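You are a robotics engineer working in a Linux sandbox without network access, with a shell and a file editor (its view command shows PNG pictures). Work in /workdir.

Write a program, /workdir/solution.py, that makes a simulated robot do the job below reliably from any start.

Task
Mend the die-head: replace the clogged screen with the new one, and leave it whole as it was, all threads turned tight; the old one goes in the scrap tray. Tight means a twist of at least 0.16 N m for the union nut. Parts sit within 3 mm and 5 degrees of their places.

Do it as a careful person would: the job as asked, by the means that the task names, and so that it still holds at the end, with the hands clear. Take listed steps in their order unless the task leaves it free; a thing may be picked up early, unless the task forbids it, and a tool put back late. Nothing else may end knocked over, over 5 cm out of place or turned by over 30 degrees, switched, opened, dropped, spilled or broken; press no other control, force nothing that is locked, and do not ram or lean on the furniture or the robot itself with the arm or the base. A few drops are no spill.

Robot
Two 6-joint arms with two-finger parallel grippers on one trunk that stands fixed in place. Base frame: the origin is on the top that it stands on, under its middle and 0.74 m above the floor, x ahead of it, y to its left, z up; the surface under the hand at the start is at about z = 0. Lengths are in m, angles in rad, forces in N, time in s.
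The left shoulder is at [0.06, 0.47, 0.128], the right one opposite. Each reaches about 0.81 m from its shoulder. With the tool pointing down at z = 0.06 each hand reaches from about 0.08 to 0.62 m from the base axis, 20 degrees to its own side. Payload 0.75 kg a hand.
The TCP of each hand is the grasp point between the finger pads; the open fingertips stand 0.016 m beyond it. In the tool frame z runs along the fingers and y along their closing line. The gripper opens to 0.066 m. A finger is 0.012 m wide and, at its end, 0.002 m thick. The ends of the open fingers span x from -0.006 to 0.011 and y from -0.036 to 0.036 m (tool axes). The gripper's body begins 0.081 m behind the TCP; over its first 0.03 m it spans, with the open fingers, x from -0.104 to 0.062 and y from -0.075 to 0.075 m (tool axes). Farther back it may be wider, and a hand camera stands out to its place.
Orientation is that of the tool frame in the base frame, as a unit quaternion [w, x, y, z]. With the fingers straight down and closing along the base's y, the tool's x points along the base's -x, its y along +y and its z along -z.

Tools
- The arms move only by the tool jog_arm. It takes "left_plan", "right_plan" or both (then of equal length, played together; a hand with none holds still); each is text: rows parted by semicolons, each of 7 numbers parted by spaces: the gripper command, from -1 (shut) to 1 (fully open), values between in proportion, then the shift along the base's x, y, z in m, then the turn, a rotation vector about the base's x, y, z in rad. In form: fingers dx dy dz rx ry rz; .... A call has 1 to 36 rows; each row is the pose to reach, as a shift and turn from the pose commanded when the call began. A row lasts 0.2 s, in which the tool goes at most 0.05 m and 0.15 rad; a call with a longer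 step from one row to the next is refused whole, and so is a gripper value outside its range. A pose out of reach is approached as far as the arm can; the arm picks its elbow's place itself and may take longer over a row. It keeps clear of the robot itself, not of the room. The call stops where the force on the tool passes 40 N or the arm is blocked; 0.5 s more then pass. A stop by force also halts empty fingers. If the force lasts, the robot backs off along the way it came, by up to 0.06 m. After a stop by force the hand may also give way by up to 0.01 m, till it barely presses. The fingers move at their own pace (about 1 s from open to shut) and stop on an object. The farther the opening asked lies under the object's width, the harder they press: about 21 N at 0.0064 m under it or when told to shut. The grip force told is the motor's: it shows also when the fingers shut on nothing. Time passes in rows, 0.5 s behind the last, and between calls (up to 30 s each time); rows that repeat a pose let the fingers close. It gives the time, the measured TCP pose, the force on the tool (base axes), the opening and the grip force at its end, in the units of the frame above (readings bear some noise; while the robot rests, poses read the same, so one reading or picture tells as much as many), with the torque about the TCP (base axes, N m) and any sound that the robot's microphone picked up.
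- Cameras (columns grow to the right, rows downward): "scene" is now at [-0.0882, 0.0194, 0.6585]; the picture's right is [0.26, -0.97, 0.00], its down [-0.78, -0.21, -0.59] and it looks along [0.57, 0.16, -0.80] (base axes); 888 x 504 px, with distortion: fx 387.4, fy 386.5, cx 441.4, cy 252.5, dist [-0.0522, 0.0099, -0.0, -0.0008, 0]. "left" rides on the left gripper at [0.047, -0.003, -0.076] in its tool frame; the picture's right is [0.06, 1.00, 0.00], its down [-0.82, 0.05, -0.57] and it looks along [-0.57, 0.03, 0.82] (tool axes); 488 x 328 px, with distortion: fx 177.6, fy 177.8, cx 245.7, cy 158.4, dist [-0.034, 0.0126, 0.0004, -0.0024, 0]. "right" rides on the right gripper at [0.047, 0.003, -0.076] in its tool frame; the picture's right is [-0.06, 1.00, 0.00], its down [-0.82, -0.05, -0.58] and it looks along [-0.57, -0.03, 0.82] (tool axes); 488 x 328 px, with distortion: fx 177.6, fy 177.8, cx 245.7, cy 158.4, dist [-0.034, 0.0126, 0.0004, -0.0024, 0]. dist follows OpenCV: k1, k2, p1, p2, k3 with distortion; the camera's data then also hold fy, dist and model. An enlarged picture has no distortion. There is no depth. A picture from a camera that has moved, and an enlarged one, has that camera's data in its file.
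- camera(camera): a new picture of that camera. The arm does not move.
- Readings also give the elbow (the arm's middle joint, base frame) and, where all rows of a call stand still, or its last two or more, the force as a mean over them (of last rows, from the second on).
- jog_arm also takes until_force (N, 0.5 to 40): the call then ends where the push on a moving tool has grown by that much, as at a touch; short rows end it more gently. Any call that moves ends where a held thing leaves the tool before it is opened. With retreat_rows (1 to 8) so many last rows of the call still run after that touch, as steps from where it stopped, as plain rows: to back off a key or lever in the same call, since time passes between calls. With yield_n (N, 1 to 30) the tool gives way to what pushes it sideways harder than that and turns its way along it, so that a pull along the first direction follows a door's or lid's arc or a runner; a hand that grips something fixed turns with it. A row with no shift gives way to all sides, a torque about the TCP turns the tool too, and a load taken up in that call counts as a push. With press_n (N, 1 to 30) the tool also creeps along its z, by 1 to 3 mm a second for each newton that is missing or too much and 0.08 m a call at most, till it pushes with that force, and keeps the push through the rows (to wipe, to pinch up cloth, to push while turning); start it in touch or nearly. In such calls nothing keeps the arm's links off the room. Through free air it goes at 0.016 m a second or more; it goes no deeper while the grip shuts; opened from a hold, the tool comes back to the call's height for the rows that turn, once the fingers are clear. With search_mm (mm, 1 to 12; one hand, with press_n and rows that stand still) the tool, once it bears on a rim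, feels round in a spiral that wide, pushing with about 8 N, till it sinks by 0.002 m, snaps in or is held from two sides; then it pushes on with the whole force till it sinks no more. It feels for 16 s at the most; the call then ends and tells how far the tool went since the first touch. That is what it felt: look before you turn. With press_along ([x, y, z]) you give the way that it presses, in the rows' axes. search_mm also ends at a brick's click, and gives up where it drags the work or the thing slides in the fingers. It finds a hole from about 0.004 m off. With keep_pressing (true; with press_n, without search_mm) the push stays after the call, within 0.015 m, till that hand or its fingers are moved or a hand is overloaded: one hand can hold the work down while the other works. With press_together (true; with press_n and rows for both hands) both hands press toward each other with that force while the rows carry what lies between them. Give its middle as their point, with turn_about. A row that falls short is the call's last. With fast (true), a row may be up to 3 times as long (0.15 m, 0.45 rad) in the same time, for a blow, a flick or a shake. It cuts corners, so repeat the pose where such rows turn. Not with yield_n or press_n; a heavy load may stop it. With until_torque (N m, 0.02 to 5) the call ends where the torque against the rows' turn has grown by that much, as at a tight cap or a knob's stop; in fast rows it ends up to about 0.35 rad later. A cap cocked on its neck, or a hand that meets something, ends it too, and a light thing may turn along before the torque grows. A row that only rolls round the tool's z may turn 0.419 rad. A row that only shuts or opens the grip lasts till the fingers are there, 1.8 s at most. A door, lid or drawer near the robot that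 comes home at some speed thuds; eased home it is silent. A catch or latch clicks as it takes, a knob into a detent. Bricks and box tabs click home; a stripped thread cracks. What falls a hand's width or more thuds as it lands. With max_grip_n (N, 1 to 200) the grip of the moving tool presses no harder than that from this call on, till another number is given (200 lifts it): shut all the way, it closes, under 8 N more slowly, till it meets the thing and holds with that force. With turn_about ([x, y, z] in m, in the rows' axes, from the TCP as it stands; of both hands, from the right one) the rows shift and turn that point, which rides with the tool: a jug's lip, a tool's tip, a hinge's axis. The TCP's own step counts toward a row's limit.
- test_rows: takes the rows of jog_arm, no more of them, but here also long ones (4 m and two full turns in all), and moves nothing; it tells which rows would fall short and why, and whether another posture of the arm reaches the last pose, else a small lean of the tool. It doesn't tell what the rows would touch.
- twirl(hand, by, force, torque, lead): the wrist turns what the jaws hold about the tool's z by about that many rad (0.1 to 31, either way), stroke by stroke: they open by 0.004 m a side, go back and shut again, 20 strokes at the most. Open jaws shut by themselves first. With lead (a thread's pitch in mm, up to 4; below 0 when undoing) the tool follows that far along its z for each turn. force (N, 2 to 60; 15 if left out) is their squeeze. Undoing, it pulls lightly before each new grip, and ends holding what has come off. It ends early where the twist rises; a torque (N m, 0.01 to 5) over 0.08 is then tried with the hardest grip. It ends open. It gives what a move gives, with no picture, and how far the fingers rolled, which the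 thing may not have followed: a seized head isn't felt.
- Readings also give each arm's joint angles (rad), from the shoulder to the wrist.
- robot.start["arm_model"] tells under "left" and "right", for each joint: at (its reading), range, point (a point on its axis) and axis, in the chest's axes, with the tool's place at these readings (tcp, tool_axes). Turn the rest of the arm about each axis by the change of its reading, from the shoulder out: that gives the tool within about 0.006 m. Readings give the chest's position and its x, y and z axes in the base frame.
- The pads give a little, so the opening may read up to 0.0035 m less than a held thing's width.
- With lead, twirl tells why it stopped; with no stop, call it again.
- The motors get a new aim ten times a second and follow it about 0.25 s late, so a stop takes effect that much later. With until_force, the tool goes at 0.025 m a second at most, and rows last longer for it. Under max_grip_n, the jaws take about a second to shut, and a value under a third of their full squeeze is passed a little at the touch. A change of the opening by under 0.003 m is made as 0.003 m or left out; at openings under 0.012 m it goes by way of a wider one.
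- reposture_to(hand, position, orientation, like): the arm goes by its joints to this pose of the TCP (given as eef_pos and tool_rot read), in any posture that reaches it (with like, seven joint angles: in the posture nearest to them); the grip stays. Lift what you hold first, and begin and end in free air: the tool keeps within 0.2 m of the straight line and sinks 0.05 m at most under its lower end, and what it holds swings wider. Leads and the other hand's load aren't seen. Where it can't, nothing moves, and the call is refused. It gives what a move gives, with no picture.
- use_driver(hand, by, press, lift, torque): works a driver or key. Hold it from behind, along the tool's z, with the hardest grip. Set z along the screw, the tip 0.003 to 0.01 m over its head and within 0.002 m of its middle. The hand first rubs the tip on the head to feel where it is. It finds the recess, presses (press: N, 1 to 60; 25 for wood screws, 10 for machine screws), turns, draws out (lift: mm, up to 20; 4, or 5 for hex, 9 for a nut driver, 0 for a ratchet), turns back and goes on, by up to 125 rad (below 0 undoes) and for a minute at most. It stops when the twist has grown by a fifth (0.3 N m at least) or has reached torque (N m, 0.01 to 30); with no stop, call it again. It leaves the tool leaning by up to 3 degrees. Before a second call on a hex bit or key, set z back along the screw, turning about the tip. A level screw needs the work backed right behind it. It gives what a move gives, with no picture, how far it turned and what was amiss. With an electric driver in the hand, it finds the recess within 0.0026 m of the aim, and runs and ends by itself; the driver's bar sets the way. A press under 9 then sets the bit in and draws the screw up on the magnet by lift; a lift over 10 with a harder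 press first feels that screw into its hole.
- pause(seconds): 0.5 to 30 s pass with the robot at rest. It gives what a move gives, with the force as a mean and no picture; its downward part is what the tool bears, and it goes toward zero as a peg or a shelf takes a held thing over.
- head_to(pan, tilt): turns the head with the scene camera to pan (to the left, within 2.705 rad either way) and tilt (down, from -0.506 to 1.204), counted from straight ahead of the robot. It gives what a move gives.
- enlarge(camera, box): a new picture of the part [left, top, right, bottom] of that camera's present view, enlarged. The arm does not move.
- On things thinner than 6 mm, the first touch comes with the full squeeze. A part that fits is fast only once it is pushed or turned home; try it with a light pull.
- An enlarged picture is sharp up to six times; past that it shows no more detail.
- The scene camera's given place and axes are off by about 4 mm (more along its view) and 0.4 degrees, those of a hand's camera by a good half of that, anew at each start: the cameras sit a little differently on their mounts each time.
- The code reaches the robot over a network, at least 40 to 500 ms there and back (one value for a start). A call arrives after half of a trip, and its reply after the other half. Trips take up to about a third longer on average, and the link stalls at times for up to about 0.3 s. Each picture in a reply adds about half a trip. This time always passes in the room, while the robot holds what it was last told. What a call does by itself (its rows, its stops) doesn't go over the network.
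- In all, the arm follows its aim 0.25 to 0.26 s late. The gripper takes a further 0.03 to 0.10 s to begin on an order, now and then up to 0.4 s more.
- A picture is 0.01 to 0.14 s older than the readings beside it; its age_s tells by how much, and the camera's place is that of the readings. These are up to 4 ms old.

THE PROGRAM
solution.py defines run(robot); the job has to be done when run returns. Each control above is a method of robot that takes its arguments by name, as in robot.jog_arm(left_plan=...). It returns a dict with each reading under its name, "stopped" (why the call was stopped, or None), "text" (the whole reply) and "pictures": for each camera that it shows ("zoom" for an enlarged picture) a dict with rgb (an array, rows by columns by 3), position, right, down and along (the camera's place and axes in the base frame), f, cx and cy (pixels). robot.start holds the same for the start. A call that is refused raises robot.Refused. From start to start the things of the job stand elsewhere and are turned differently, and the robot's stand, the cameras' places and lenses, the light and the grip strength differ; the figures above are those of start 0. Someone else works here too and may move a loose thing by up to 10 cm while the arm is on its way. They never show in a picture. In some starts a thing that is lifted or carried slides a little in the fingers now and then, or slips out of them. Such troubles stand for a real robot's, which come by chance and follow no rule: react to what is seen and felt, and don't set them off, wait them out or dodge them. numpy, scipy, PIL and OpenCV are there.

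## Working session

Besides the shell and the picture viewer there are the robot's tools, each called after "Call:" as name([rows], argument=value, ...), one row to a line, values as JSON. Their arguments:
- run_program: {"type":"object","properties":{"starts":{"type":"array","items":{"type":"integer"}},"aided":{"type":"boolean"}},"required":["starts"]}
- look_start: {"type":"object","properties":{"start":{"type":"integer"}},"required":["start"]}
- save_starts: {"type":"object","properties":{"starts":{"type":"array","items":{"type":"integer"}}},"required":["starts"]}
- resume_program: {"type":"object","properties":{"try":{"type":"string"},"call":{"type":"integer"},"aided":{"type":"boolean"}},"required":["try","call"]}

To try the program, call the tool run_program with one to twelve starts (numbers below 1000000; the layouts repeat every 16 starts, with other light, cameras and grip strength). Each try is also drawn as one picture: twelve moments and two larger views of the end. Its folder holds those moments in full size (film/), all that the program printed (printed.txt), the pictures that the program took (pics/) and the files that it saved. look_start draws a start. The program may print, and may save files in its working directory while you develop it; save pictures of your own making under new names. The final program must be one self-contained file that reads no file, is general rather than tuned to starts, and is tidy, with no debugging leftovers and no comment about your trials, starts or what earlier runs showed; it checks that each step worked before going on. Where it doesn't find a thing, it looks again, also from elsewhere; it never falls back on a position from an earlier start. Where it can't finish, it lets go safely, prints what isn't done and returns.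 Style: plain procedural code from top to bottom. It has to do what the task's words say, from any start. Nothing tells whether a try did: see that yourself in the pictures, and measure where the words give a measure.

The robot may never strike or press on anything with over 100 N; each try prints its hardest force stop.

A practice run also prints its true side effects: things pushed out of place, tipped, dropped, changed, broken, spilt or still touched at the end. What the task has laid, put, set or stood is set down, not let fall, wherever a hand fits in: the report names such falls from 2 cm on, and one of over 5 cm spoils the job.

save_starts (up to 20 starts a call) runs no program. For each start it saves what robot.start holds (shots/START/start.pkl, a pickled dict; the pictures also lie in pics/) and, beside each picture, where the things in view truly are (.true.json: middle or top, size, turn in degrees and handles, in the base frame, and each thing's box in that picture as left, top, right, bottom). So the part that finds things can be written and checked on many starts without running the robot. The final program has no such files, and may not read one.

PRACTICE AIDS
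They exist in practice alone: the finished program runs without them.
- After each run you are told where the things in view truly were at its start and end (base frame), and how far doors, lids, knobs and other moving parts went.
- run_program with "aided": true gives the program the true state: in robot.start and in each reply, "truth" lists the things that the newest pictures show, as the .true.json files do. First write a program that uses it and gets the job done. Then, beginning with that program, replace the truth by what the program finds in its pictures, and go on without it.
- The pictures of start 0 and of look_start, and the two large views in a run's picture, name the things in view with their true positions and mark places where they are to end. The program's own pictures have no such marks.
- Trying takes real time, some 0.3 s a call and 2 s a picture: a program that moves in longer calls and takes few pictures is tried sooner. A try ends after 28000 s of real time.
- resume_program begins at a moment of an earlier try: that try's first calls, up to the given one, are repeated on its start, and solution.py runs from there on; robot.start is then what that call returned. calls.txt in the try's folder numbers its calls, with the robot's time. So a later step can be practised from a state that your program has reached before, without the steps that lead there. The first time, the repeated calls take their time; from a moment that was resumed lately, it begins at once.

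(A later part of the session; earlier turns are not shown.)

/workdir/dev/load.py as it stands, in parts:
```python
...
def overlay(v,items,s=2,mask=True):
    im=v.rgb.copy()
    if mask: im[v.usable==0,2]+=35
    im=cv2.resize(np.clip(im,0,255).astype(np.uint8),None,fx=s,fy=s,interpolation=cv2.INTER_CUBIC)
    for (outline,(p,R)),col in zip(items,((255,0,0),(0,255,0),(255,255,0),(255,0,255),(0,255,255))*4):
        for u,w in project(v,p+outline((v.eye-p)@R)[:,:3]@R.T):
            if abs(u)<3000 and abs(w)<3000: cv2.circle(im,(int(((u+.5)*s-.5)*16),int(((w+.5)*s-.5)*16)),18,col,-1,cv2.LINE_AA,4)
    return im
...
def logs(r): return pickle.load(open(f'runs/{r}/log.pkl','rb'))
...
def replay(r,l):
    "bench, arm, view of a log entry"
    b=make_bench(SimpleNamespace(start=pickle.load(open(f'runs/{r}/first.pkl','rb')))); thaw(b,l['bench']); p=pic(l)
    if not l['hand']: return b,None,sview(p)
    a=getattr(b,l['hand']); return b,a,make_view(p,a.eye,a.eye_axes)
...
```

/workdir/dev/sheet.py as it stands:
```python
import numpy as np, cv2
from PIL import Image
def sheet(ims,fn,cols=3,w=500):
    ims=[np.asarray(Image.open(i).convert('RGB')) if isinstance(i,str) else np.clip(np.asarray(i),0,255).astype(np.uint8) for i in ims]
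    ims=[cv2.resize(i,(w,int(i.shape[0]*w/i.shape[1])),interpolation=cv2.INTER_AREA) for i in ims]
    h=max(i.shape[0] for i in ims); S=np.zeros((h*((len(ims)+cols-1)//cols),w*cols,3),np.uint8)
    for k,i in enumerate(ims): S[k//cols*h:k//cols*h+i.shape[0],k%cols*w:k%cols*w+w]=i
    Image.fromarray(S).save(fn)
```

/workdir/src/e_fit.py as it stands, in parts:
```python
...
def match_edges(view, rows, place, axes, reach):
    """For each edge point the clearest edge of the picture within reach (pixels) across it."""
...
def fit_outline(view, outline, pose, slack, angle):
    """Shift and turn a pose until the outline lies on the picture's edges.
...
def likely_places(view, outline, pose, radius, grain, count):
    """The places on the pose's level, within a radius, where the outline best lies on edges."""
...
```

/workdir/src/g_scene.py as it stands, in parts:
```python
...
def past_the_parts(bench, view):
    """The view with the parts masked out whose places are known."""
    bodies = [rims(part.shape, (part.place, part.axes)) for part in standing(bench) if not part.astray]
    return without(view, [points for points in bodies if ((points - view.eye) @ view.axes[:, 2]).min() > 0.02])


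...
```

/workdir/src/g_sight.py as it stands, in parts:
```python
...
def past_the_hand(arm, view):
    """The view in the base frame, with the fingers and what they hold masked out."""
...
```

```bash
cd /workdir && cat src/j_thread.py src/k_main.py; cat dev/dbg.py; cat dev/sub.py
```

```text
# ---------------------------------------------------------------- turning the nut

def roll_steps(start, end):
    return np.linspace(start, end, 2 + int(abs(end - start) / 0.118))


def come_to_nut(bench, arm):
    bench.current = bench.nut
    lean = LEANS[ease(arm, posts_on(bench), NUT, bench.nut.place).argmax()]
    hover_over(bench, arm, bench.nut, lean, 0)
    aim_at(bench, arm, bench.nut, lambda: grip_pose(arm, bench.nut.place + (NUT.height + 0.008) * UP), 0.002)


def grip_nut(bench, arm, roll):
    """Wind the wrist to a roll above the nut, and grip the nut from there."""
    nut = bench.nut
    above = nut.place + (NUT.height + 0.005) * UP
    now = np.arctan2(*(pointing_down(heading_to(arm, nut.place)).T @ tool_pose(arm)[1])[1::-1, 0])
    move(arm, [grip_pose(arm, above, 0, each) for each in roll_steps(now, roll)], 0.008)
    aim_at(bench, arm, nut, lambda: grip_pose(arm, nut.place + NUT.grip_height * UP, 0, roll), 0.0015)
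    set_fingers(arm, 0)
    if not grips(arm, NUT.grip_width):
        raise Mishap("the union nut is badly gripped")


def turn_nut(bench, arm, angle):
    """Turn the gripped nut, clockwise for an angle above zero. Gives the twist that the wrist reads against it."""
    (place, axes), middle = tool_pose(arm), bench.stand.place
    steps = np.outer(roll_steps(0, angle)[1:], -UP)
    move(arm, [(middle + turn(step) @ (place - middle) + step * PITCH / (2 * np.pi), turn(step) @ axes)
               for step in steps])
    dbg("turned %.2f" % angle, arm.reply[arm.hand + "_torque"], arm.reply[arm.hand + "_contact_force"], arm.opening)  # DEV
    return np.sign(angle) * arm.reply[arm.hand + "_torque"][2]


def release_nut(bench, arm):
    """Let the nut go. Gives the height of its foot."""
    relax(arm)
    set_fingers(arm, FULL_OPENING)
    sight_closely(bench, arm, bench.nut)
    dbg("NUT %.2f" % (bench.nut.place[2] * 1000), to_tool(arm, (bench.nut.place + NUT.grip_height * UP, LEVEL))[0] * 1000), tr("nut", "stand")  # DEV
    return bench.nut.place[2]


def leave_nut(bench, arm):
    shift_up(arm, NUT.height - NUT.grip_height + 0.012, 0.008)
    move(arm, [grip_pose(arm, bench.nut.place + (NUT.height + HOVER) * UP, 0.2)])


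def turn_to_stop(bench, arm, way, running_twists):
    """Make a stroke in short steps, feeling for the thread's end. Tells whether the nut is tight against it."""
    turned, twist, firm = 0.0, 0.0, 0
    while turned < STROKE:
        step = 0.2 if twist < 0.07 and not firm else 0.05
        twist = turn_nut(bench, arm, way * step) - np.median(running_twists or [0.15])
        turned += step
        firm += twist > TIGHT
        if firm >= 4 or twist > 2 * TIGHT:
            return True
    return False


def unscrew(bench):
    """Turn the nut until it has risen off its thread."""
    arm, running_twists = bench.left, []
    come_to_nut(bench, arm)
    for _ in range(16):
        grip_nut(bench, arm, STROKE / 2)
        if bench.nut.place[2] < NUT_FREE - 0.0006:
            running_twists.append(turn_nut(bench, arm, -STROKE))
            release_nut(bench, arm)
        else:
            turn_to_stop(bench, arm, -1, running_twists)
            release_nut(bench, arm)
            bench.nut.stuck = False
            return leave_nut(bench, arm)
    raise Mishap("the union nut does not come undone")


def screw_down(bench):
    """Run the nut down its thread and tighten it."""
    arm, running_twists = bench.left, []
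    come_to_nut(bench, arm)
    for _ in range(16):
        grip_nut(bench, arm, -STROKE / 2)
        if bench.nut.place[2] > NUT_HOME + 0.0016:
            running_twists.append(turn_nut(bench, arm, STROKE))
            release_nut(bench, arm)
        else:
            tight = turn_to_stop(bench, arm, 1, running_twists)
            if release_nut(bench, arm) < NUT_HOME + 0.001 and tight:
                return leave_nut(bench, arm)
    raise Mishap("the union nut does not run down its thread")


# ---------------------------------------------------------------- the job

def look_over_bench(bench):
    """Find the stand and the trays, with the head turned another way where one view does not do."""
    for gaze in ((0, 1.15), (0.25, 1.05), (-0.25, 1.05), (0, 0.85)):
        view = scene_view(bench, *gaze)
        if survey(bench, view):
            if bench.first_view is None:
                bench.first_view, bench.gaze = view, gaze
            return True
    return False


def get_ready(bench):
    """Take the arms aside, check the hands' cameras and find the things."""
    for arm in bench.arms:
        move(arm, arc(arm, tool_pose(arm), rest_pose(arm)))
        anchor(arm)
        sight_fingers(arm)
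    if not look_over_bench(bench):
        raise Trouble("the die-head and the trays cannot be found")
    bench.new.place = spot_part(bench, bench.new, bench.spares.place)
    if bench.new.place is None:
        bench.new.place, bench.new.astray = bench.spares.place, True


def free_hands(bench):
    """Leave what a hand still holds where it stands safely, and take the arms away."""
    for arm in bench.arms:
        if arm.held and arm.load:
            if not arm.held.mounted:
                spot, roll = nearest_spot(bench, arm)
                travel(bench, arm, carry_pose(arm, spot + 0.03 * UP, roll))
            shift_up(arm, -0.003, 0.002)
            touch_down(arm)
        if arm.held:
            arm.held.astray = True
            let_go(arm)
        if not at_rest(arm):
            relax(arm)
            set_fingers(arm, FULL_OPENING)
            shift_up(arm, 0.04, 0.008)
            move(arm, plan_route(bench, arm, rest_pose(arm)))
            anchor(arm)


def recover(bench):
    """Clear the hands. Find the parts that have been shifted on the table, the part that was being worked on,
    and what that may have knocked off the stand."""
    free_hands(bench)
    look_over_bench(bench)
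    for part in reversed(glance(bench)):
        find_again(bench, part)
    suspects = [bench.current]
    if beyond_edge(bench.stand, bench.current.place) < 0:
        suspects += [part for part in reversed(bench.parts) if part.mounted and part is not bench.current]
    for part in suspects:
        find_again(bench, part)
        if part.mounted:
            break


def fetch_new_screen(bench):
    """Fetch the new screen."""
    bring(bench, bench.new, parking_spots)


def take_apart(bench):
    """Take off the union nut, the strand die and the breaker plate."""
    if bench.nut.stuck and is_seated(bench, bench.nut):
        unscrew(bench)
    for part in (bench.nut, bench.die, bench.plate):
        if part.astray or beyond_edge(bench.stand, part.place) < 0.03 or not is_upright(part.axes):
            bring(bench, part, parking_spots)


def scrap_old_screen(bench):
    """Put the clogged screen in the scrap tray."""
    bring(bench, bench.old, scrap_spots)


def put_together(bench):
    """Put on the new screen, the breaker plate, the strand die and the union nut."""
    for part in (bench.new, bench.plate, bench.die, bench.nut):
        if not is_seated(bench, part):
            bring(bench, part, seat_spots)


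def tighten(bench):
    """Tighten the union nut."""
    put_together(bench)
    screw_down(bench)


def check_result(bench):
    """Take the hands away and see that the clogged screen lies in the scrap tray."""
    withdraw(bench)
    look_over_bench(bench)
    place = spot_part(bench, bench.old, bench.scrap.place)
    if place is None or beyond_edge(bench.scrap, place) > -0.015:
        find_again(bench, bench.old)
        if beyond_edge(bench.scrap, bench.old.place) > -0.015:
            scrap_old_screen(bench)
        withdraw(bench)


def persist(bench, step):
    """Carry out a step, and again after each mishap."""
    for tries in range(12):
        try:
            tries += dev_recovering()  # DEV
            dev_step(bench, step.__name__, tries)  # DEV
            if tries and bench.current:
                recover(bench)
            return step(bench)
        except (Mishap, bench.robot.Refused) as mishap:
            print(f"Mishap: {mishap}")
            dbg("MISHAP", mishap), tr(bench.current.name if bench.current else "")  # DEV
    raise Trouble("it went wrong too often")


def give_up(bench, trouble, steps):
    print(f"Stopped, because {trouble}. Not done:", *(step.__doc__ for step in steps))
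    for _ in range(3):
        try:
            return free_hands(bench)
        except (Mishap, Trouble, bench.robot.Refused) as mishap:
            print(f"Mishap while letting go: {mishap}")


def run(robot):
    bench = make_bench(robot)
    steps = [get_ready, fetch_new_screen, take_apart, scrap_old_screen, put_together, tighten, check_result]
    steps = dev_resume(bench, steps)  # DEV
    for index, step in enumerate(steps):
        try:
            persist(bench, step)
        except Trouble as trouble:
            return give_up(bench, trouble, steps[index:])
    print("The new screen is in, the union nut is tight, and the clogged screen is in the scrap tray.")
import pickle, time, traceback, os
np.set_printoptions(precision=1, suppress=True, linewidth=200)
LOG = []
TRUTH = {}
NOTES = []
CALLS = [0]
RESUME = None
BENCH = [None]
def dbg(*a): NOTES.append('[%d] ' % CALLS[0] + ' '.join(str(x) for x in a))
def save_log():
    pickle.dump(MOVES, open('moves.pkl', 'wb')); pickle.dump(LOG, open('log.pkl', 'wb')); open('notes.txt', 'w').write('\n'.join(NOTES) + '\n')
NAMES = ('left', 'right', 'stand', 'scrap', 'spares', 'old', 'new', 'plate', 'die', 'nut')
def freeze(b, full=False):
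    if b is None: return None
    S = {n: {k: v for k, v in vars(getattr(b, n)).items() if k not in ('robot', 'reply', 'outline', 'shape', 'held', 'tint')} for n in NAMES}
    S['held'] = {a.hand: a.held and a.held.name for a in b.arms}
    S['rest'] = {k: v for k, v in vars(b).items() if k not in NAMES + ('robot', 'arms', 'slabs', 'parts', 'current') and (full or k not in ('bare', 'first_view', 'last_view'))}
    S['current'] = b.current and b.current.name
    return pickle.loads(pickle.dumps(S))
def thaw(b, S):
    for n in NAMES: vars(getattr(b, n)).update(pickle.loads(pickle.dumps(S[n])))
    vars(b).update(S['rest']); b.current = next((p for p in b.parts if p.name == S.get('current')), None)
    for a in b.arms: a.held = next((p for p in b.parts if p.name == S['held'][a.hand]), None)
def small(picture):
    p = dict(picture); p['rgb'] = cv2.imencode('.png', np.asarray(p['rgb'], np.uint8))[1]; return p
def dev_look(arm, picture): LOG.append(dict(call=CALLS[0], pic=small(picture), hand=arm.hand, bench=freeze(BENCH[0]), truth=dict(TRUTH)))
def dev_scene(picture): LOG.append(dict(call=CALLS[0], pic=small(picture), hand=None, bench=freeze(BENCH[0]), truth=dict(TRUTH)))
def tr(*names):
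    if TRUTH: dbg('    truth', [(n, t.get('centre'), t.get('yaw'), t.get('tilt')) for n, t in TRUTH.items() if any(k in n for k in names)])
def st(arm, tag):
    r = arm.reply; h = arm.hand
    dbg(tag, 't', r['t'], 'p', tool_pose(arm)[0] * 1e3, 'F', r[h + '_contact_force'], 'open', arm.opening, r[h + '_gripper_force'])
class Spy:
    def __init__(s, robot):
        s.robot = robot; s.start = robot.start; s.Refused = robot.Refused; s.t = 0
        for t in robot.start.get('truth') or []: TRUTH[t['name']] = t
        if RESUME: s.start = pickle.load(open(os.path.dirname(RESUME) + '/first.pkl', 'rb'))
        pickle.dump(dict(s.start), open('first.pkl', 'wb'))
    def __getattr__(s, name):
        def call(**k):
            CALLS[0] += 1
            r = getattr(s.robot, name)(**k); s.t = r.get('t', s.t)
            for t in r.get('truth') or []: TRUTH[t['name']] = t
            odd = [l for l in r['text'].split('\n') if 'sound' in l.lower() or 'heard' in l.lower()]
            if r.get('stopped') or odd: dbg('!!', name, r.get('stopped'), odd)
            return r
        return call
RECOVERING = [0]
def dev_recovering():
    r, RECOVERING[0] = RECOVERING[0], 0
    return r
def dev_resume(bench, steps):
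    BENCH[0] = bench
    if not RESUME: return dev_steps(steps)
    words, RECOVERING[0], CALLS[0], S, DROPS[:] = pickle.load(open(RESUME, 'rb')); thaw(bench, S); r = bench.robot.pause(seconds=.5)
    for a in bench.arms: take_readings(a, r)
    return dev_steps(steps[[s.__name__ for s in steps].index(words):])
def dev_steps(steps): return steps
def dev_step(bench, words, tries):
    dbg('=====', words, tries, 't', bench.robot.t); pickle.dump((words, tries, CALLS[0], freeze(bench, True), list(DROPS)), open('at%d.pkl' % CALLS[0], 'wb'))
DROPS = []   # injected drops: (name, extra height, extra lean, roll)
def dev_drop(bench, arm):
    for d in DROPS:
        if d[0] in arm.held.name:
            DROPS.remove(d); spot = nearest_spot(bench, arm)[0]; dbg('DROP', d)
            travel(bench, arm, grip_pose(arm, spot + (arm.held.shape.grip_height + d[1]) * UP, d[2], d[3]))
            part, arm.held = arm.held, None; set_fingers(arm, 1); arm.held = part; arm.load = 0; raise Mishap('injected drop')
SLIP = dict(carry=0, axis=0, seed=0, most=6)
true_travel, true_hold = travel, hold_on_axis
def dev_rng(arm):
    return np.random.default_rng([SLIP['seed'], CALLS[0], int(abs(arm.q[0]) * 1e5)])
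def dev_release(arm, poses):
    SLIP['most'] -= 1; part, arm.held = arm.held, None; arm.load = 0
    dbg('INJECT', part.name, from_tool(arm, arm.hold)[0] * 1000)
    arm.grip = min(1, 2 * (arm.opening + .009) / FULL_OPENING - 1)
    move(arm, poses); arm.held = part; raise Mishap('injected ' + part.name)
def travel(bench, arm, goal):
    rng = dev_rng(arm)
    if arm.held and SLIP['most'] and rng.random() < SLIP['carry']:
        route = plan_route(bench, arm, goal); k = int(rng.integers(1, len(route)))
        move(arm, route[:k]); dev_release(arm, (route[k:] + [goal] * 4)[:4])
    true_travel(bench, arm, goal)
def hold_on_axis(bench, arm, height, within):
    if SLIP['most'] and dev_rng(arm).random() < SLIP['axis']: dev_release(arm, [tool_pose(arm)] * 4)
    true_hold(bench, arm, height, within)
MOVES = []
def dev_move(arm, *a): MOVES.append((CALLS[0], arm.hand, arm.q, arm.load, norm((arm.read_place - arm.shoulder)[:2]), arm.stickiness) + a)
true_run = run
def run(robot):
    robot = Spy(robot)
    try: true_run(robot); print('ENDED', CALLS[0], 't', robot.t)
    except Exception as e:
        dbg(traceback.format_exc()); print('CRASH', CALLS[0], repr(e))
    finally: save_log()
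# mimic "someone": put a part elsewhere with the robot, then forget about it. (before step, part, anchor part or None, offset)
SHIFTS = []
true_step = dev_step
def dev_step(bench, words, tries):
    for s in list(SHIFTS):
        if s[0] == words and not tries:
            SHIFTS.remove(s); part = getattr(bench, s[1]); home = part.place; spot = s[2](bench) * FLAT
            dbg('SHIFT', part.name, home * 1000, spot * 1000); bench.current = part
            arm = bench.left; hover_over(bench, arm, part, 0, 0); take(bench, arm, part, 0, 0); lift(bench, arm)
            try: set_down(bench, arm, spot)
            except Mishap as m: dbg('(shift)', m); shift_up(arm, .06, .01)
            withdraw(bench); part.place = home; bench.current = None
    true_step(bench, words, tries)
def toward(a, b, d): return a + (b - a) * FLAT / norm((b - a) * FLAT) * d
def sub(f,a,b):
    f='/workdir/'+f; s=open(f).read(); assert s.count(a)==1,(f,a,s.count(a)); open(f,'w').write(s.replace(a,b))
def between(f,a,b,new):
    f='/workdir/'+f; s=open(f).read(); i=s.index(a); j=s.index(b,i) if b else len(s); open(f,'w').write(s[:i]+new+s[j:])
```

```bash
cd /workdir && awk -F'[][]' '$2>=30 && $2<=100' runs/045_start119/notes.txt | grep -v settle | cut -c1-200 | head -90
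```

```text
[32] scene die-head [467.8 310.4   4.3] 0.83
[32] scene scrap tray [453.3  50.1  -2.4] 1.0
[32] scene spares tray [ 498.2 -166.8   -6.1] 1.0
[33] travel right [ 516.3 -128.8   89.6] bow 0.00 top 215 room 25 edge 0
[35] rummage new screen [ 539.6 -169.6    4. ] (array([ 544.3, -170.4,    4. ]), array([ -2.,  -1., 100.])) 0.76
[35] rummage new screen [ 562.4 -139.2    4. ] (array([ 578.6, -111.5,   28.2]), array([-28., -80., -53.])) 0.2
[35] rummage new screen [482.6 -70.8   0. ] (array([466. , -90.8,  29.1]), array([10., 82., 56.])) 0.24
[35] rummage new screen [463.6 -67.    0. ] (array([464.3, -87.6,  26.7]), array([ 9., 79., 61.])) 0.23
[36] travel right [ 533.3 -177.2   79.6] bow 0.00 top 87 room 25 edge 0
[38] rummage new screen [ 544.2 -170.4    3.7] (array([ 544.5, -169.1,    4.3]), array([ -0.,  -2., 100.])) 0.73
[38]   part new screen [ 544.2 -170.7    4. ] [-0. -0.] rise 3.8 [-2.  -0.2  0. ] 0.73
[38] way new screen right 0.5 0.0 [395.5  91.2   4. ] ease 26 False
[39] travel right [ 540.8 -172.7   76.1] bow 0.00 top 80 room 25 edge 0
[41]   part new screen [ 546.2 -172.     4. ] [-0. -0.] rise 3.8 [-2.  -0.1  0. ] 0.77
[41]   slab spares tray [ 494.8 -174.1    0. ] rise 4.4 [-2.  -0.5 -0. ] 1.0
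[43]   part new screen [ 547.2 -171.9    4. ] [-0.  0.] rise 3.3 [-1.9 -0.5 -0. ] 0.71
[43]   aim [1.6 0.3 1. ]
[48]   part new screen [ 547. -172.    4.] [-0.  0.] rise 3.5 [-1.8 -0.5 -0. ] 0.67
[48]   aim [-0.   0.7  0.5]
[49] shut t 94.2 p [ 543.7 -172.8   26. ] F [-9.4, -5.0, 0.6] open 0.0369 32.6
[49]     truth [('new screen', [0.544, -0.166, 0.015], -81.0, 0)]
[51]   held [ 6.4 -0.2 21.9] [-27.6   0.1] 0.64 0.0369
[51] travel right [392.8  87.   52.3] bow 0.00 top 52 room 25 edge 80
[53]   held [ 6.5 -0.3 21.4] [-27.3   0.3] 0.7 0.0369
[54]   slab scrap tray [454.5  70.1   0. ] rise 5.0 [-1.8 -0.5 -0. ] 0.83
[55]   down -5.0 [399.3 111.   12.9] [-5.3, -8.9, 5.2]
[56]   down -2.1 [399.9 112.8  12.8] [0.4, -0.4, 7.7]
[60]   part new screen [397.3 105.3   4. ] [-0. -0.] rise -3.3 [-1.8 -0.5 -0. ] 0.3
[60]     truth [('new screen', [0.395, 0.114, 0.02], -52.0, 19)]
[61] way new screen left 0.30000000000000004 0.0 [430. 460.   0.] ease 30 True
[61] travel right [ 308.3 -546.9  220. ] bow 0.00 top 217 room 21 edge 0
[64] travel left [396.9 105.7  76.6] bow -0.06 top 211 room 25 edge 0
[66]   part new screen [392.7  90.    4. ] [-0. -0.] rise -6.1 [-13.4 -10.1   0. ] 0.76
[66] no slab scrap tray 0.3493657451339915
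[68]   part new screen [391.5  94.8   4. ] [ 0. -0.] rise -0.5 [-13.6 -10.5  -0. ] 0.76
[68]   aim [-0.4  4.8 -5.8]
[70]   part new screen [392.1  96.8   4. ] [-0. -0.] rise -1.5 [-13.6 -10.5  -0. ] 0.74
[70]   aim [1.3 2.5 2.9]
[72]   part new screen [391.1  96.6   4. ] [ 0. -0.] rise -1.4 [-13.7 -10.6  -0. ] 0.71
[72]   aim [-0.1 -0.6  0.3]
[76]   part new screen [392.3 102.6   4. ] [-0.  0.] rise -2.0 [-13.6 -10.5  -0. ] 0.73
[76]   aim [ 0.8  5.7 -0.8]
[78]   part new screen [392.3 103.    4. ] [-0.  0.] rise -3.4 [-13.6 -10.5  -0. ] 0.7
[78]   aim [0.3 0.5 1.1]
[79] shut t 142.4 p [392.3 104.1  26. ] F [4.9, -6.5, -0.5] open 0.0369 32.0
[79]     truth [('new screen', [0.396, 0.114, 0.02], -52.0, 19)]
[81]   held [ 5.5  0.2 20.7] [-16.9  -0. ] 0.68 0.0369
[81] travel left [429.2 459.9  47.5] bow 0.08 top 75 room 20 edge 80
[83]   held [ 5.5  0.2 20.7] [-16.7  -0.2] 0.71 0.0369
[84]   down -2.9 [430.6 459.6   3.9] [0.9, -0.6, 2.7]
[85]   down -3.1 [430.1 459.9   0.7] [0.5, -0.4, 3.6]
[86]   down -0.3 [430.6 460.1   0.5] [0.6, -1.0, 7.5]
[90] no part new screen 0.0
[91]   part new screen [433.  456.6   0. ] [-0.  0.] rise 1.1 [-13.6 -10.4  -0. ] 0.36
[91]     truth [('new screen', [0.427, 0.467, 0.011], -10.0, 0)]
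[92] ===== take_apart 0 t 159.9
[93] travel left [475.7 310.9 135. ] bow -0.06 top 138 room 24 edge 0
[95] spot new screen [433.  456.6   0. ] 0.025 [429.9 477.2   4. ] 0.75
[96] no slab die-head 0.5053763440860215
[96] no slab die-head 0.5265691219863071
[96] MISHAP the union nut is not where it was
[96]     truth [('union nut', [0.464, 0.301, 0.053], 119.0, 0)]
[96] ===== take_apart 1 t 164.5
[99] travel left [308.3 546.7 220. ] bow 0.00 top 218 room 25 edge 0
```

```bash
cd /workdir && awk -F'[][]' '$2>=270 && $2<=400' runs/045_start131/notes.txt | grep -v -e settle -e '  down' | cut -c1-200 | head -120
```

```text
[270] spot union nut [415.5 490.4   0. ] 0.025 [409.8 489.7   4. ] 0.75
[271]   part new screen [503.7 416.8   0. ] [-0. -0.] rise 3.0 [ 0.3 -0.1 -0. ] 0.68
[273]   part new screen [503.1 416.5   0. ] [-0. -0.] rise 1.6 [ 0.2 -0.1 -0. ] 0.68
[273]   aim [-1.3  0.4  1.7]
[277]   part new screen [503.2 416.5   0. ] [ 0. -0.] rise 1.4 [ 0.  -0.2 -0. ] 0.75
[277]   aim [-0.6 -0.4 -1. ]
[278] shut t 423.3 p [509.6 415.3  24.7] F [1.9, 0.2, -0.2] open 0.0364 32.6
[278]     truth [('new screen', [0.504, 0.416, 0.011], 68.0, 0)]
[280]   held [ 6.4  0.3 24.4] [-0.4 -1.1] 0.75 0.0364
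[280] travel left [544.9 224.3  81.4] bow 0.00 top 88 room 19 edge 80
[282]   held [ 6.3  0.2 24.4] [-0.2 -0.8] 0.78 0.0364
[282]   slab die-head [536.9 227.1   0. ] rise 1.5 [-0.2 -0.7 -0. ] 0.92
[282]   off axis [ 1.8 -1.3 59.8] [-0.6  1.1]
[282]     truth [('die head stand', [0.537, 0.226, 0.02], 112.0, 0), ('new screen', [0.539, 0.225, 0.071], 47.0, 1)]
[282] INJECT new screen [538.8 225.8  59.8]
[283] MISHAP injected new screen
[283]     truth [('new screen', [0.46, 0.261, 0.024], 79.0, 180)]
[283] ===== put_together 1 t 431.1
[289] travel left [308.5 546.8 220. ] bow 0.00 top 217 room 25 edge 0
[293] scene die-head [542.4 232.2  -1. ] 0.89
[293] scene scrap tray [575.2  15.4  -3.7] 1.0
[293] scene spares tray [ 558.8 -230.8   -4.6] 1.0
[294] spot clogged screen [599.5  59.9   4. ] 0.025 [602.3  64.5   4. ] 0.69
[295] spot breaker plate [490.7 595.2  -0. ] 0.025 [484.7 595.4   4. ] 0.64
[296] spot strand die [296.4 490.    0. ] 0.025 [292.  488.7   4. ] 0.81
[297] spot union nut [415.5 490.4   0. ] 0.025 [409.7 489.7   4. ] 0.79
[298] travel left [516.9 237.3 123.6] bow 0.00 top 214 room 25 edge 0
[300]   slab die-head [537.4 226.7   0. ] rise 1.6 [-0.3 -0.8 -0. ] 0.95
[300] rummage new screen [587.4 198.2  12. ] (array([611.6, 215.5,  37.8]), array([-76., -38., -53.])) 0.13
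[300] rummage new screen [488.6 251.4  12. ] (array([511.4, 240.1,  34.3]), array([-60.,  73., -33.])) 0.12
[300] rummage new screen [538. 221.  12.] None 0.0
[300] rummage new screen [579.8 148.8   0. ] (array([560.6, 160.5,  16.5]), array([ 32., -71.,  62.])) 0.2
[300] rummage new screen [537.4 226.7  34. ] (array([529.5, 230.5,  34.2]), array([ -6.,   1., 100.])) 0.4
[301] travel left [514.5 238.  123.6] bow 0.00 top 125 room 25 edge 0
[303]   slab die-head [538.3 226.8   0. ] rise 1.2 [-0.1 -1.  -0. ] 0.98
[303] rummage new screen [529.1 230.6  33.1] (array([529.7, 230.5,  34.4]), array([ -7.,   4., 100.])) 0.32
[304] travel left [522.3 207.5 123.6] bow 0.00 top 125 room 25 edge 0
[306]   slab die-head [538.9 227.1   0. ] rise 0.5 [-0.2 -0.7 -0. ] 0.82
[306] rummage new screen [454.4 262.8  12. ] (array([460.3, 260.9,  30.2]), array([  -2.,    0., -100.])) 0.8
[306] rummage new screen [549.4 281.8  12. ] (array([541.2, 271.3,  34.5]), array([ -7., -85., -51.])) 0.15
[306] rummage new screen [481.  224.8  12. ] (array([458. , 240.5,  31.4]), array([100.,   2.,  -2.])) 0.23
[306] rummage new screen [492.4 259.   12. ] (array([479.7, 242.4,  35.5]), array([100.,   7.,   2.])) 0.17
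[306] rummage new screen [538.9 227.1  34. ] (array([532.6, 219.6,  34.3]), array([ -2.,   1., 100.])) 0.35
[307] travel left [453.1 253.4  79.6] bow 0.00 top 117 room 25 edge 0
[309]   slab die-head [540.4 229.1   0. ] rise -0.1 [-0.1 -0.7 -0. ] 0.86
[309] rummage new screen [460.1 260.9   9. ] (array([461.9, 262.5,  31.4]), array([  -1.,   -4., -100.])) 0.82
[309]   part new screen [461.7 262.1  21.2] [0.4 0.7] rise -10.1 [-0.1 -0.7 -0. ] 0.78
[309] fallen new screen left room 19 [ 21. -61. -76.] [95. 31.  1.]
[310] travel left [459.5 268.8  71.4] bow 0.00 top 71 room 25 edge 0
[313]   part new screen [459.7 257.8  21.7] [-0.6  0.3] rise -10.1 [-0.1 -0.7 -0. ] 0.76
[313]   aim [-1.7 -5.3  1. ]
[315]   part new screen [459.6 257.5  21.6] [-0.8  0.3] rise -10.1 [-0.1 -0.7 -0. ] 0.78
[315]   aim [-0.3 -0.7 -1. ]
[317]   part new screen [459.5 257.8  21.9] [-0.8  0.2] rise -10.1 [-0.1 -0.7 -0. ] 0.72
[317]   aim [-0.1 -0.4  0.5]
[318] shut t 515.7 p [456.8 262.9  30.5] F [1.7, 0.2, 2.3] open 0.037 33.2
[318]     truth [('new screen', [0.459, 0.26, 0.024], 79.0, 180)]
[320]   held [ 1.1  0.2 10.2] [37. -1.] 0.8 0.037
[320] travel left [402.4 303.   54.3] bow 0.00 top 61 room 22 edge 80
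[322]   held [ 1.2  0.3 10.7] [36.2 -1.3] 0.77 0.037
[332]     truth [('new screen', [0.396, 0.312, 0.019], 21.0, 90)]
[334] travel left [384.8 316.7  89.6] bow 0.00 top 87 room 25 edge 0
[336] rummage new screen [387.  316.1   0. ] (array([392.6, 304.1,  18.6]), array([-40.,  91.,  -7.])) 0.36
[336] rummage new screen [459.2 270.5  12. ] (array([444.3, 295.2,  29.8]), array([ 32., -74.,  59.])) 0.12
[336] rummage new screen [307.2 232.5   0. ] (array([297.4, 213.7,  15.7]), array([ 99., -12.,   2.])) 0.2
[336] rummage new screen [497.2 297.1   0. ] (array([474.9, 303.6,  24.2]), array([ 31., -75.,  59.])) 0.12
[337] travel left [379.3 316.3  79.6] bow 0.00 top 84 room 25 edge 0
[339] rummage new screen [389.4 311.4   0. ] (array([400.7, 303.2,   6.2]), array([-37.,  93.,  -1.])) 0.75
[339]   part new screen [401.2 303.1   5.3] [-21.6  53.1] rise -10.1 [-0.1 -0.7 -0. ] 0.72
[339] fallen new screen left room 20 [ 20. -49. -85.] [93. 38. -0.]
[340] travel left [396.3 315.   75. ] bow 0.00 top 77 room 25 edge 0
[343]   part new screen [399.3 299.8   6.3] [-21.   53.3] rise -10.1 [-0.1 -0.7 -0. ] 0.74
[343]   aim [-1.3 -3.8  1. ]
[345]   part new screen [399.4 299.8   5.9] [-21.1  53.3] rise -10.1 [-0.1 -0.7 -0. ] 0.75
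[345]   aim [-0.1  0.1 -0.8]
[347]   part new screen [399.5 300.1   7. ] [-20.9  53.3] rise -10.1 [-0.1 -0.7 -0. ] 0.64
[347]   aim [-0.2 -0.   1.5]
[348] shut t 566.2 p [394.7 310.2  19.3] F [2.7, 0.1, 2.3] open 0.037 32.9
[348]     truth [('new screen', [0.395, 0.312, 0.019], 21.0, 90)]
[350]   held [-2.8  0.1 16.6] [48.6  0.3] 0.62 0.037
[350] travel left [402.7 301.8  46.3] bow 0.00 top 60 room 16 edge 80
[352]   held [-2.7  0.  16.8] [48.3  0.4] 0.69 0.037
[361]     truth [('new screen', [0.397, 0.307, 0.011], -42.0, 0)]
[363] travel left [384.1 315.6  89.6] bow 0.00 top 86 room 25 edge 0
[365] rummage new screen [386.3 314.9   0. ] (array([398.2, 307.6, -13.3]), array([ -4.,   0., 100.])) 0.78
[365] rummage new screen [462.3 273.1  12. ] (array([448.6, 297.2,  30.4]), array([ 31., -74.,  59.])) 0.12
[365] rummage new screen [298.9 231.3   0. ] (array([314. , 215.8,  18.7]), array([-99.,  12.,  -3.])) 0.2
[365] rummage new screen [298.9 208.5   0. ] (array([312. , 199.7,  17.3]), array([-99.,  12.,  -3.])) 0.3
[366] travel left [382.3 315.1  79.6] bow 0.00 top 85 room 25 edge 0
[368] rummage new screen [397.9 307.7   0. ] (array([397.8, 307.9, -12.5]), array([ -2.,  -0., 100.])) 0.69
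[368]   part new screen [398.1 307.8 -13.1] [-0.9 -0.2] rise -10.1 [-0.1 -0.7 -0. ] 0.66
[368] way new screen left 0.1 0.0 [540.4 229.1  34. ] ease 38 True
[369] travel left [400.3 306.6  59.5] bow 0.00 top 71 room 25 edge 0
[371] spot clogged screen [599.5  59.9   4. ] 0.025 [602.3  64.5   4. ] 0.69
[372] spot breaker plate [490.7 595.2  -0. ] 0.025 [484.7 595.4   4. ] 0.63
[373] spot strand die [296.4 490.    0. ] 0.025 [292.  488.7   4. ] 0.79
[374] spot union nut [415.5 490.4   0. ] 0.025 [409.7 489.6   4. ] 0.77
[375]   part new screen [396.8 307.8 -13.2] [-0.9 -0.3] rise -10.1 [-0.1 -0.7 -0. ] 0.71
[375]   slab die-head [541.5 227.7   0. ] rise 2.5 [-0.4 -0.7  0. ] 0.86
[377]   part new screen [402.3 307.2 -11. ] [-0.9 -0.2] rise 2.5 [-0.4 -0.7  0. ] 0.3
[377]   aim [ 6.1 -1.2  2.5]
[379]   part new screen [404.6 303.3 -10.9] [-0.9 -0.3] rise 2.5 [-0.4 -0.7  0. ] 0.35
[379]   aim [ 2.4 -4.8  0.1]
[381]   part new screen [399.6 307.5 -10.8] [-0.9 -0.3] rise 2.5 [-0.4 -0.7  0. ] 0.32
[381]   aim [-4.7  4.9  0. ]
[383]   part new screen [399.2 306.7   0. ] [-0. -0.] rise 12.4 [-1.2 -0.1  0. ] 0.33
[383]   aim [-0.2 -1.5  1. ]
[389]   part new screen [402.2 307.8   0. ] [-0.  0.] rise 13.1 [-1.1  0.   0. ] 0.27
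[389]   aim [ 3.3  0.1 -7.7]
[395]   part new screen [406.  302.6   0. ] [ 0. -0.] rise 13.5 [-1.1  0.   0. ] 0.32
[395]   aim [ 6.9 -5.4 -8. ]
[396] !! jog_arm stopped in row 3 (left hand): the force on the tool passed its limit at 42 N (the readings are from after the stop); the commanded pose is now the measured one []
[396] MISHAP stopped in row 3 (left hand): the force on the tool passed its limit at 42 N (the readings are from after the stop); the commanded pose is now the measured one
[396]     truth [('new screen', [0.397, 0.307, 0.011], -42.0, 0)]
[396] ===== put_together 2 t 628.8
[399] travel left [308.5 546.8 220. ] bow 0.00 top 212 room 25 edge 0
```

```bash
cd /workdir && cat dev/load.py dev/pics.py; grep -i "tray" runs/045_start119/*.txt | head -20; head -30 runs/045_start119/notes.txt
```

```text
import sys,glob,pickle; sys.path.insert(0,'dev')
for f in sorted(glob.glob('src/*.py')): exec(open(f).read())
exec(open('dev/dbg.py').read())
from sheet import sheet
def fake(n):
    return SimpleNamespace(start=pickle.load(open(f'shots/{n}/start.pkl','rb')))
def oldview(l,hidef=True):
    pic=l['pic']; v=make_view(pic,pic['position'],camera_axes(pic))
    if hidef and l['tag']!='scene': hide_fingers(v,SimpleNamespace(opening=l['opening']),l['tool'])
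    return v
def overlay(v,items,s=2,mask=True):
    im=v.rgb.copy()
    if mask: im[v.usable==0,2]+=35
    im=cv2.resize(np.clip(im,0,255).astype(np.uint8),None,fx=s,fy=s,interpolation=cv2.INTER_CUBIC)
    for (outline,(p,R)),col in zip(items,((255,0,0),(0,255,0),(255,255,0),(255,0,255),(0,255,255))*4):
        for u,w in project(v,p+outline((v.eye-p)@R)[:,:3]@R.T):
            if abs(u)<3000 and abs(w)<3000: cv2.circle(im,(int(((u+.5)*s-.5)*16),int(((w+.5)*s-.5)*16)),18,col,-1,cv2.LINE_AA,4)
    return im
import json
def truth(n):
    T={}
    for f in glob.glob(f'shots/{n}/pics/*.true.json'):
        d=json.load(open(f)); d=d if isinstance(d,list) else d.get('things',d)
        for t in d:
            if 'centre' in t: T[t['name']]=t
    return T
SHOTS=sorted(int(f.split('/')[1]) for f in glob.glob('shots/*'))
def surveys():
    return {int(f.split('start')[1].split('/')[0]):pickle.load(open(f,'rb')) for f in sorted(glob.glob('runs/019*/out.pkl')+glob.glob('runs/020*/out.pkl'))}
def sview(pic): return make_view(pic,np.array(pic['position']),camera_axes(pic))
def hview(l): return make_view(l['pic'],l['arm'].eye,l['arm'].eye_axes)
def logs(r): return pickle.load(open(f'runs/{r}/log.pkl','rb'))
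def pic(l):
    p=dict(l['pic']); p['rgb']=cv2.imdecode(p['rgb'],1); return p
def replay(r,l):
    "bench, arm, view of a log entry"
    b=make_bench(SimpleNamespace(start=pickle.load(open(f'runs/{r}/first.pkl','rb')))); thaw(b,l['bench']); p=pic(l)
    if not l['hand']: return b,None,sview(p)
    a=getattr(b,l['hand']); return b,a,make_view(p,a.eye,a.eye_axes)
def tagged(l):
    im=pic(l)['rgb'].copy(); cv2.putText(im,str(l['call']),(5,20),0,.7,(0,0,255),2); return im
# usage: pics.py run:from:to ...
exec(open('dev/load.py').read())
ims=[]
for a in sys.argv[1:]:
    r,lo,hi=a.split(':'); ims+=[tagged(l) for l in logs(r) if int(lo)<=l['call']<=int(hi)]
sheet(ims,'my/a.png',min(len(ims),3 if len(ims)<10 else 4),440 if len(ims)<10 else 350)
runs/045_start119/notes.txt:[8] scene scrap tray [453.3  50.1  -2.4] 1.0
runs/045_start119/notes.txt:[8] scene spares tray [ 497.8 -166.6   -5.4] 0.95
runs/045_start119/notes.txt:[12]   slab spares tray [ 497.1 -174.1    0. ] rise 7.0 [-2.1 -1.7 -0. ] 1.0
runs/045_start119/notes.txt:[32] scene scrap tray [453.3  50.1  -2.4] 1.0
runs/045_start119/notes.txt:[32] scene spares tray [ 498.2 -166.8   -6.1] 1.0
runs/045_start119/notes.txt:[41]   slab spares tray [ 494.8 -174.1    0. ] rise 4.4 [-2.  -0.5 -0. ] 1.0
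runs/045_start119/notes.txt:[54]   slab scrap tray [454.5  70.1   0. ] rise 5.0 [-1.8 -0.5 -0. ] 0.83
runs/045_start119/notes.txt:[66] no slab scrap tray 0.3493657451339915
runs/045_start119/notes.txt:[103] scene scrap tray [453.2  50.1  -2.3] 1.0
runs/045_start119/notes.txt:[103] scene spares tray [ 498.3 -166.8   -6.1] 1.0
runs/045_start119/printed.txt:Stopped, because the strand die cannot be found. Not done: Take off the union nut, the strand die and the breaker plate. Put the clogged screen in the scrap tray. Put on the new screen, the breaker plate, the strand die and the union nut. Tighten the union nut. Take the hands away and see that the clogged screen lies in the scrap tray.
[0] ===== get_ready 0 t 0
[3] fingers left [-0.3  0.8  2. ] 0.94
[6] fingers right [-0.1  0.4 -0.4] 0.81
[8] scene die-head [467.5 310.2   4.6] 0.82
[8] scene scrap tray [453.3  50.1  -2.4] 1.0
[8] scene spares tray [ 497.8 -166.6   -5.4] 0.95
[9] spot new screen [ 492.8 -165.3    0. ] 0.025 None 0.0
[9] spot new screen [ 492.8 -165.3    0. ] 0.125 [ 555.8 -219.7    4. ] 0.73
[9] ===== fetch_new_screen 0 t 11.3
[9] way new screen right 0.5 0.6000000000000001 [409.2  77.7   4. ] ease 25 False
[10] travel right [ 552.  -219.2   76.1] bow 0.00 top 211 room 25 edge 0
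[12]   part new screen [ 557.5 -230.8    4. ] [ 0. -0.] rise 5.5 [-1.1 -0.3  0. ] 0.69
[12]   slab spares tray [ 497.1 -174.1    0. ] rise 7.0 [-2.1 -1.7 -0. ] 1.0
[13]    settle [ 1.9 -0.8  0.4]
[14]    settle [ 0.4 -0.6 -0.3]
[15]   part new screen [ 559.3 -230.5    4. ] [-0.  0.] rise 5.5 [-1.2 -1.1 -0. ] 0.68
[15]   aim [ 2.1 -0.3  1.2]
[16]    settle [-0.3  0.  -1.4]
[17]   part new screen [ 559.3 -230.7    4. ] [-0.  0.] rise 3.9 [-1.1 -1.  -0. ] 0.63
[17]   aim [-0.3 -0.2  0.2]
[18] shut t 30.1 p [ 555.7 -230.    24.1] F [1.0, 0.1, 4.3] open 0.037 32.6
[18]     truth [('new screen', [0.558, -0.224, 0.015], -93.0, 0)]
[20]   held [ 6.3 -0.3 20.6] [-26.9   0.2] 0.65 0.037
[20] travel right [406.8  74.4  51.2] bow 0.00 top 51 room 25 edge 80
[21] INJECT new screen [ 546.  -174.5   29.7]
[22] MISHAP injected new screen
[22]     truth [('new screen', [0.544, -0.167, 0.015], -81.0, 0)]
[22] ===== fetch_new_screen 1 t 35.6
[28] travel right [ 308.3 -546.9  220. ] bow 0.00 top 217 room 25 edge 0
[32] scene die-head [467.8 310.4   4.3] 0.83
```

```bash
cd /workdir && cat > dev/t24.py <<'EOF'
exec(open('dev/load.py').read())
r='045_start119'
ims=[]
for l in logs(r):
    if l['call'] in (54,66):
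        b,a,v=replay(r,l); print(l['call'],{k:(t.get('centre'),t.get('yaw')) for k,t in l['truth'].items() if 'scrap' in k})
        w=past_the_parts(b,past_the_hand(a,v)); slab=b.scrap; before=(slab.place,slab.axes)
        places=[slab.place,*likely_places(w,slab.outline,before,.04,.004,3)]
        slack=[0.02,0.02,0.005,a.doubt,a.doubt,.1]
        fits=[fit_outline(w,slab.outline,(p,slab.axes),slack,.06) for p in places]
        for p,f in zip(places,fits): print(p*1000,f[0][0]*1000,round(f[1],2))
        ims.append(overlay(w,[(slab.outline,before),(slab.outline,max(fits,key=lambda f:f[1])[0])],s=2))
sheet(ims,'my/a.png',2,900)
EOF
python dev/t24.py
```

```text
54 {'scrap tray': ([0.45, 0.043, 0.006], 87.0)}
[451.2  49.9   0. ] [453.3  49.8  -1.6] 0.73
[451.2  41.9   0. ] [452.8  38.3  -1.6] 0.73
[455.2  85.9   0. ] [455.4  87.5  -1.4] 0.64
[455.2  69.9   0. ] [454.4  70.   -1.5] 0.83
66 {'scrap tray': ([0.45, 0.043, 0.006], 87.0)}
[454.5  70.1   0. ] [450.9  67.8   1. ] 0.5
[446.5  34.1   0. ] [448.5  35.2   1.6] 1.0
[450.5  54.1   0. ] [448.5  38.7   2.8] 0.96
[418.5  54.1   0. ] [423.7  42.3   0.3] 0.28
```

View /workdir/my/a.png

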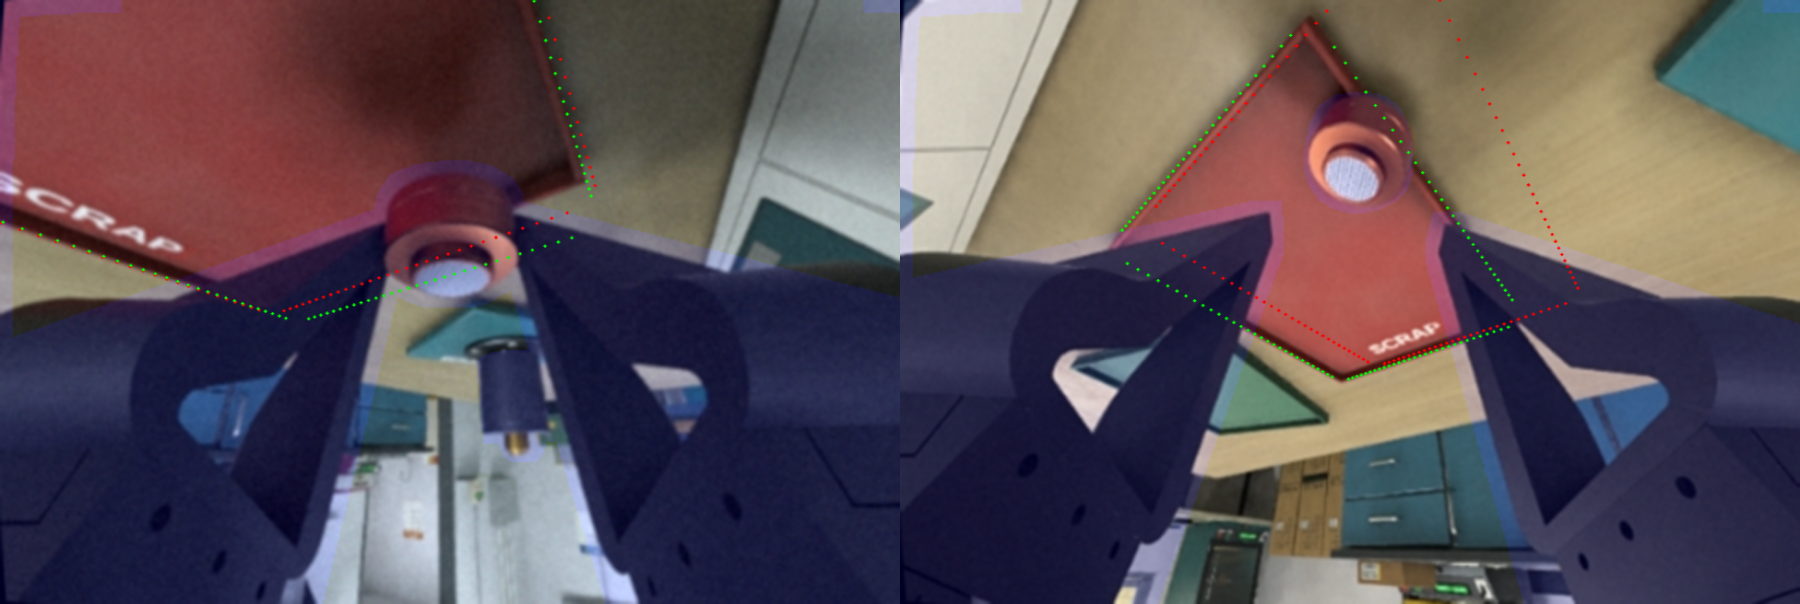

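```bash
cd /workdir && cat > dev/t24.py <<'EOF'
exec(open('dev/load.py').read())
r='045_start119'
ims=[]
for l in logs(r):
    if l['call'] in (54,):
        b,a,v=replay(r,l)
        w=past_the_parts(b,past_the_hand(a,v)); slab=b.scrap; before=(slab.place,slab.axes)
        slack=[0.02,0.02,0.005,a.doubt,a.doubt,.1]
        for dy in np.arange(-.03,.03,.004):
            p=slab.place+[0,dy,0]
            f=fit_outline(w,slab.outline,(p,slab.axes),slack,.06)
            pts,edges,normals,weight=match_edges(w,slab.outline((w.eye-f[0][0])@f[0][1]),*f[0],1.5)
            print(p*1000,f[0][0]*1000,round(f[1],2),len(weight),round(f[1]*len(weight),1))
            if abs(dy+.014)<.001 or abs(dy-.018)<.001:
                im=overlay(w,[(slab.outline,f[0])],s=3)
                for e,wt in zip(edges,weight): cv2.circle(im,tuple(int(x) for x in (e+.5)*3),4,(0,int(255*wt),255),1)
                ims.append(im[:560,:1000])
sheet(ims,'my/a.png',2,900)
EOF
python dev/t24.py
```

```text
[451.2  19.9   0. ] [452.5  18.   -1.7] 0.51 19 9.6
[451.2  23.9   0. ] [452.8  38.2  -1.5] 0.73 24 17.6
[451.2  27.9   0. ] [452.8  38.2  -1.6] 0.73 24 17.6
[451.2  31.9   0. ] [452.8  38.2  -1.6] 0.73 24 17.6
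[451.2  35.9   0. ] [452.8  38.1  -1.5] 0.73 24 17.6
[451.2  39.9   0. ] [452.8  38.3  -1.5] 0.73 23 16.9
[451.2  43.9   0. ] [452.8  38.2  -1.5] 0.73 23 16.9
[451.2  47.9   0. ] [452.8  38.4  -1.6] 0.73 23 16.9
[451.2  51.9   0. ] [453.3  51.8  -1.5] 0.77 24 18.4
[451.2  55.9   0. ] [453.6  55.8  -1.5] 0.8 25 20.0
[451.2  59.9   0. ] [453.8  59.7  -1.5] 0.83 25 20.8
[451.2  63.9   0. ] [454.   63.7  -1.4] 0.83 26 21.7
[451.2  67.9   0. ] [454.3  67.7  -1.5] 0.83 28 23.3
[451.2  71.9   0. ] [454.6  71.7  -1.6] 0.8 28 22.4
[451.2  75.9   0. ] [454.8  75.7  -1.5] 0.8 30 24.0
```

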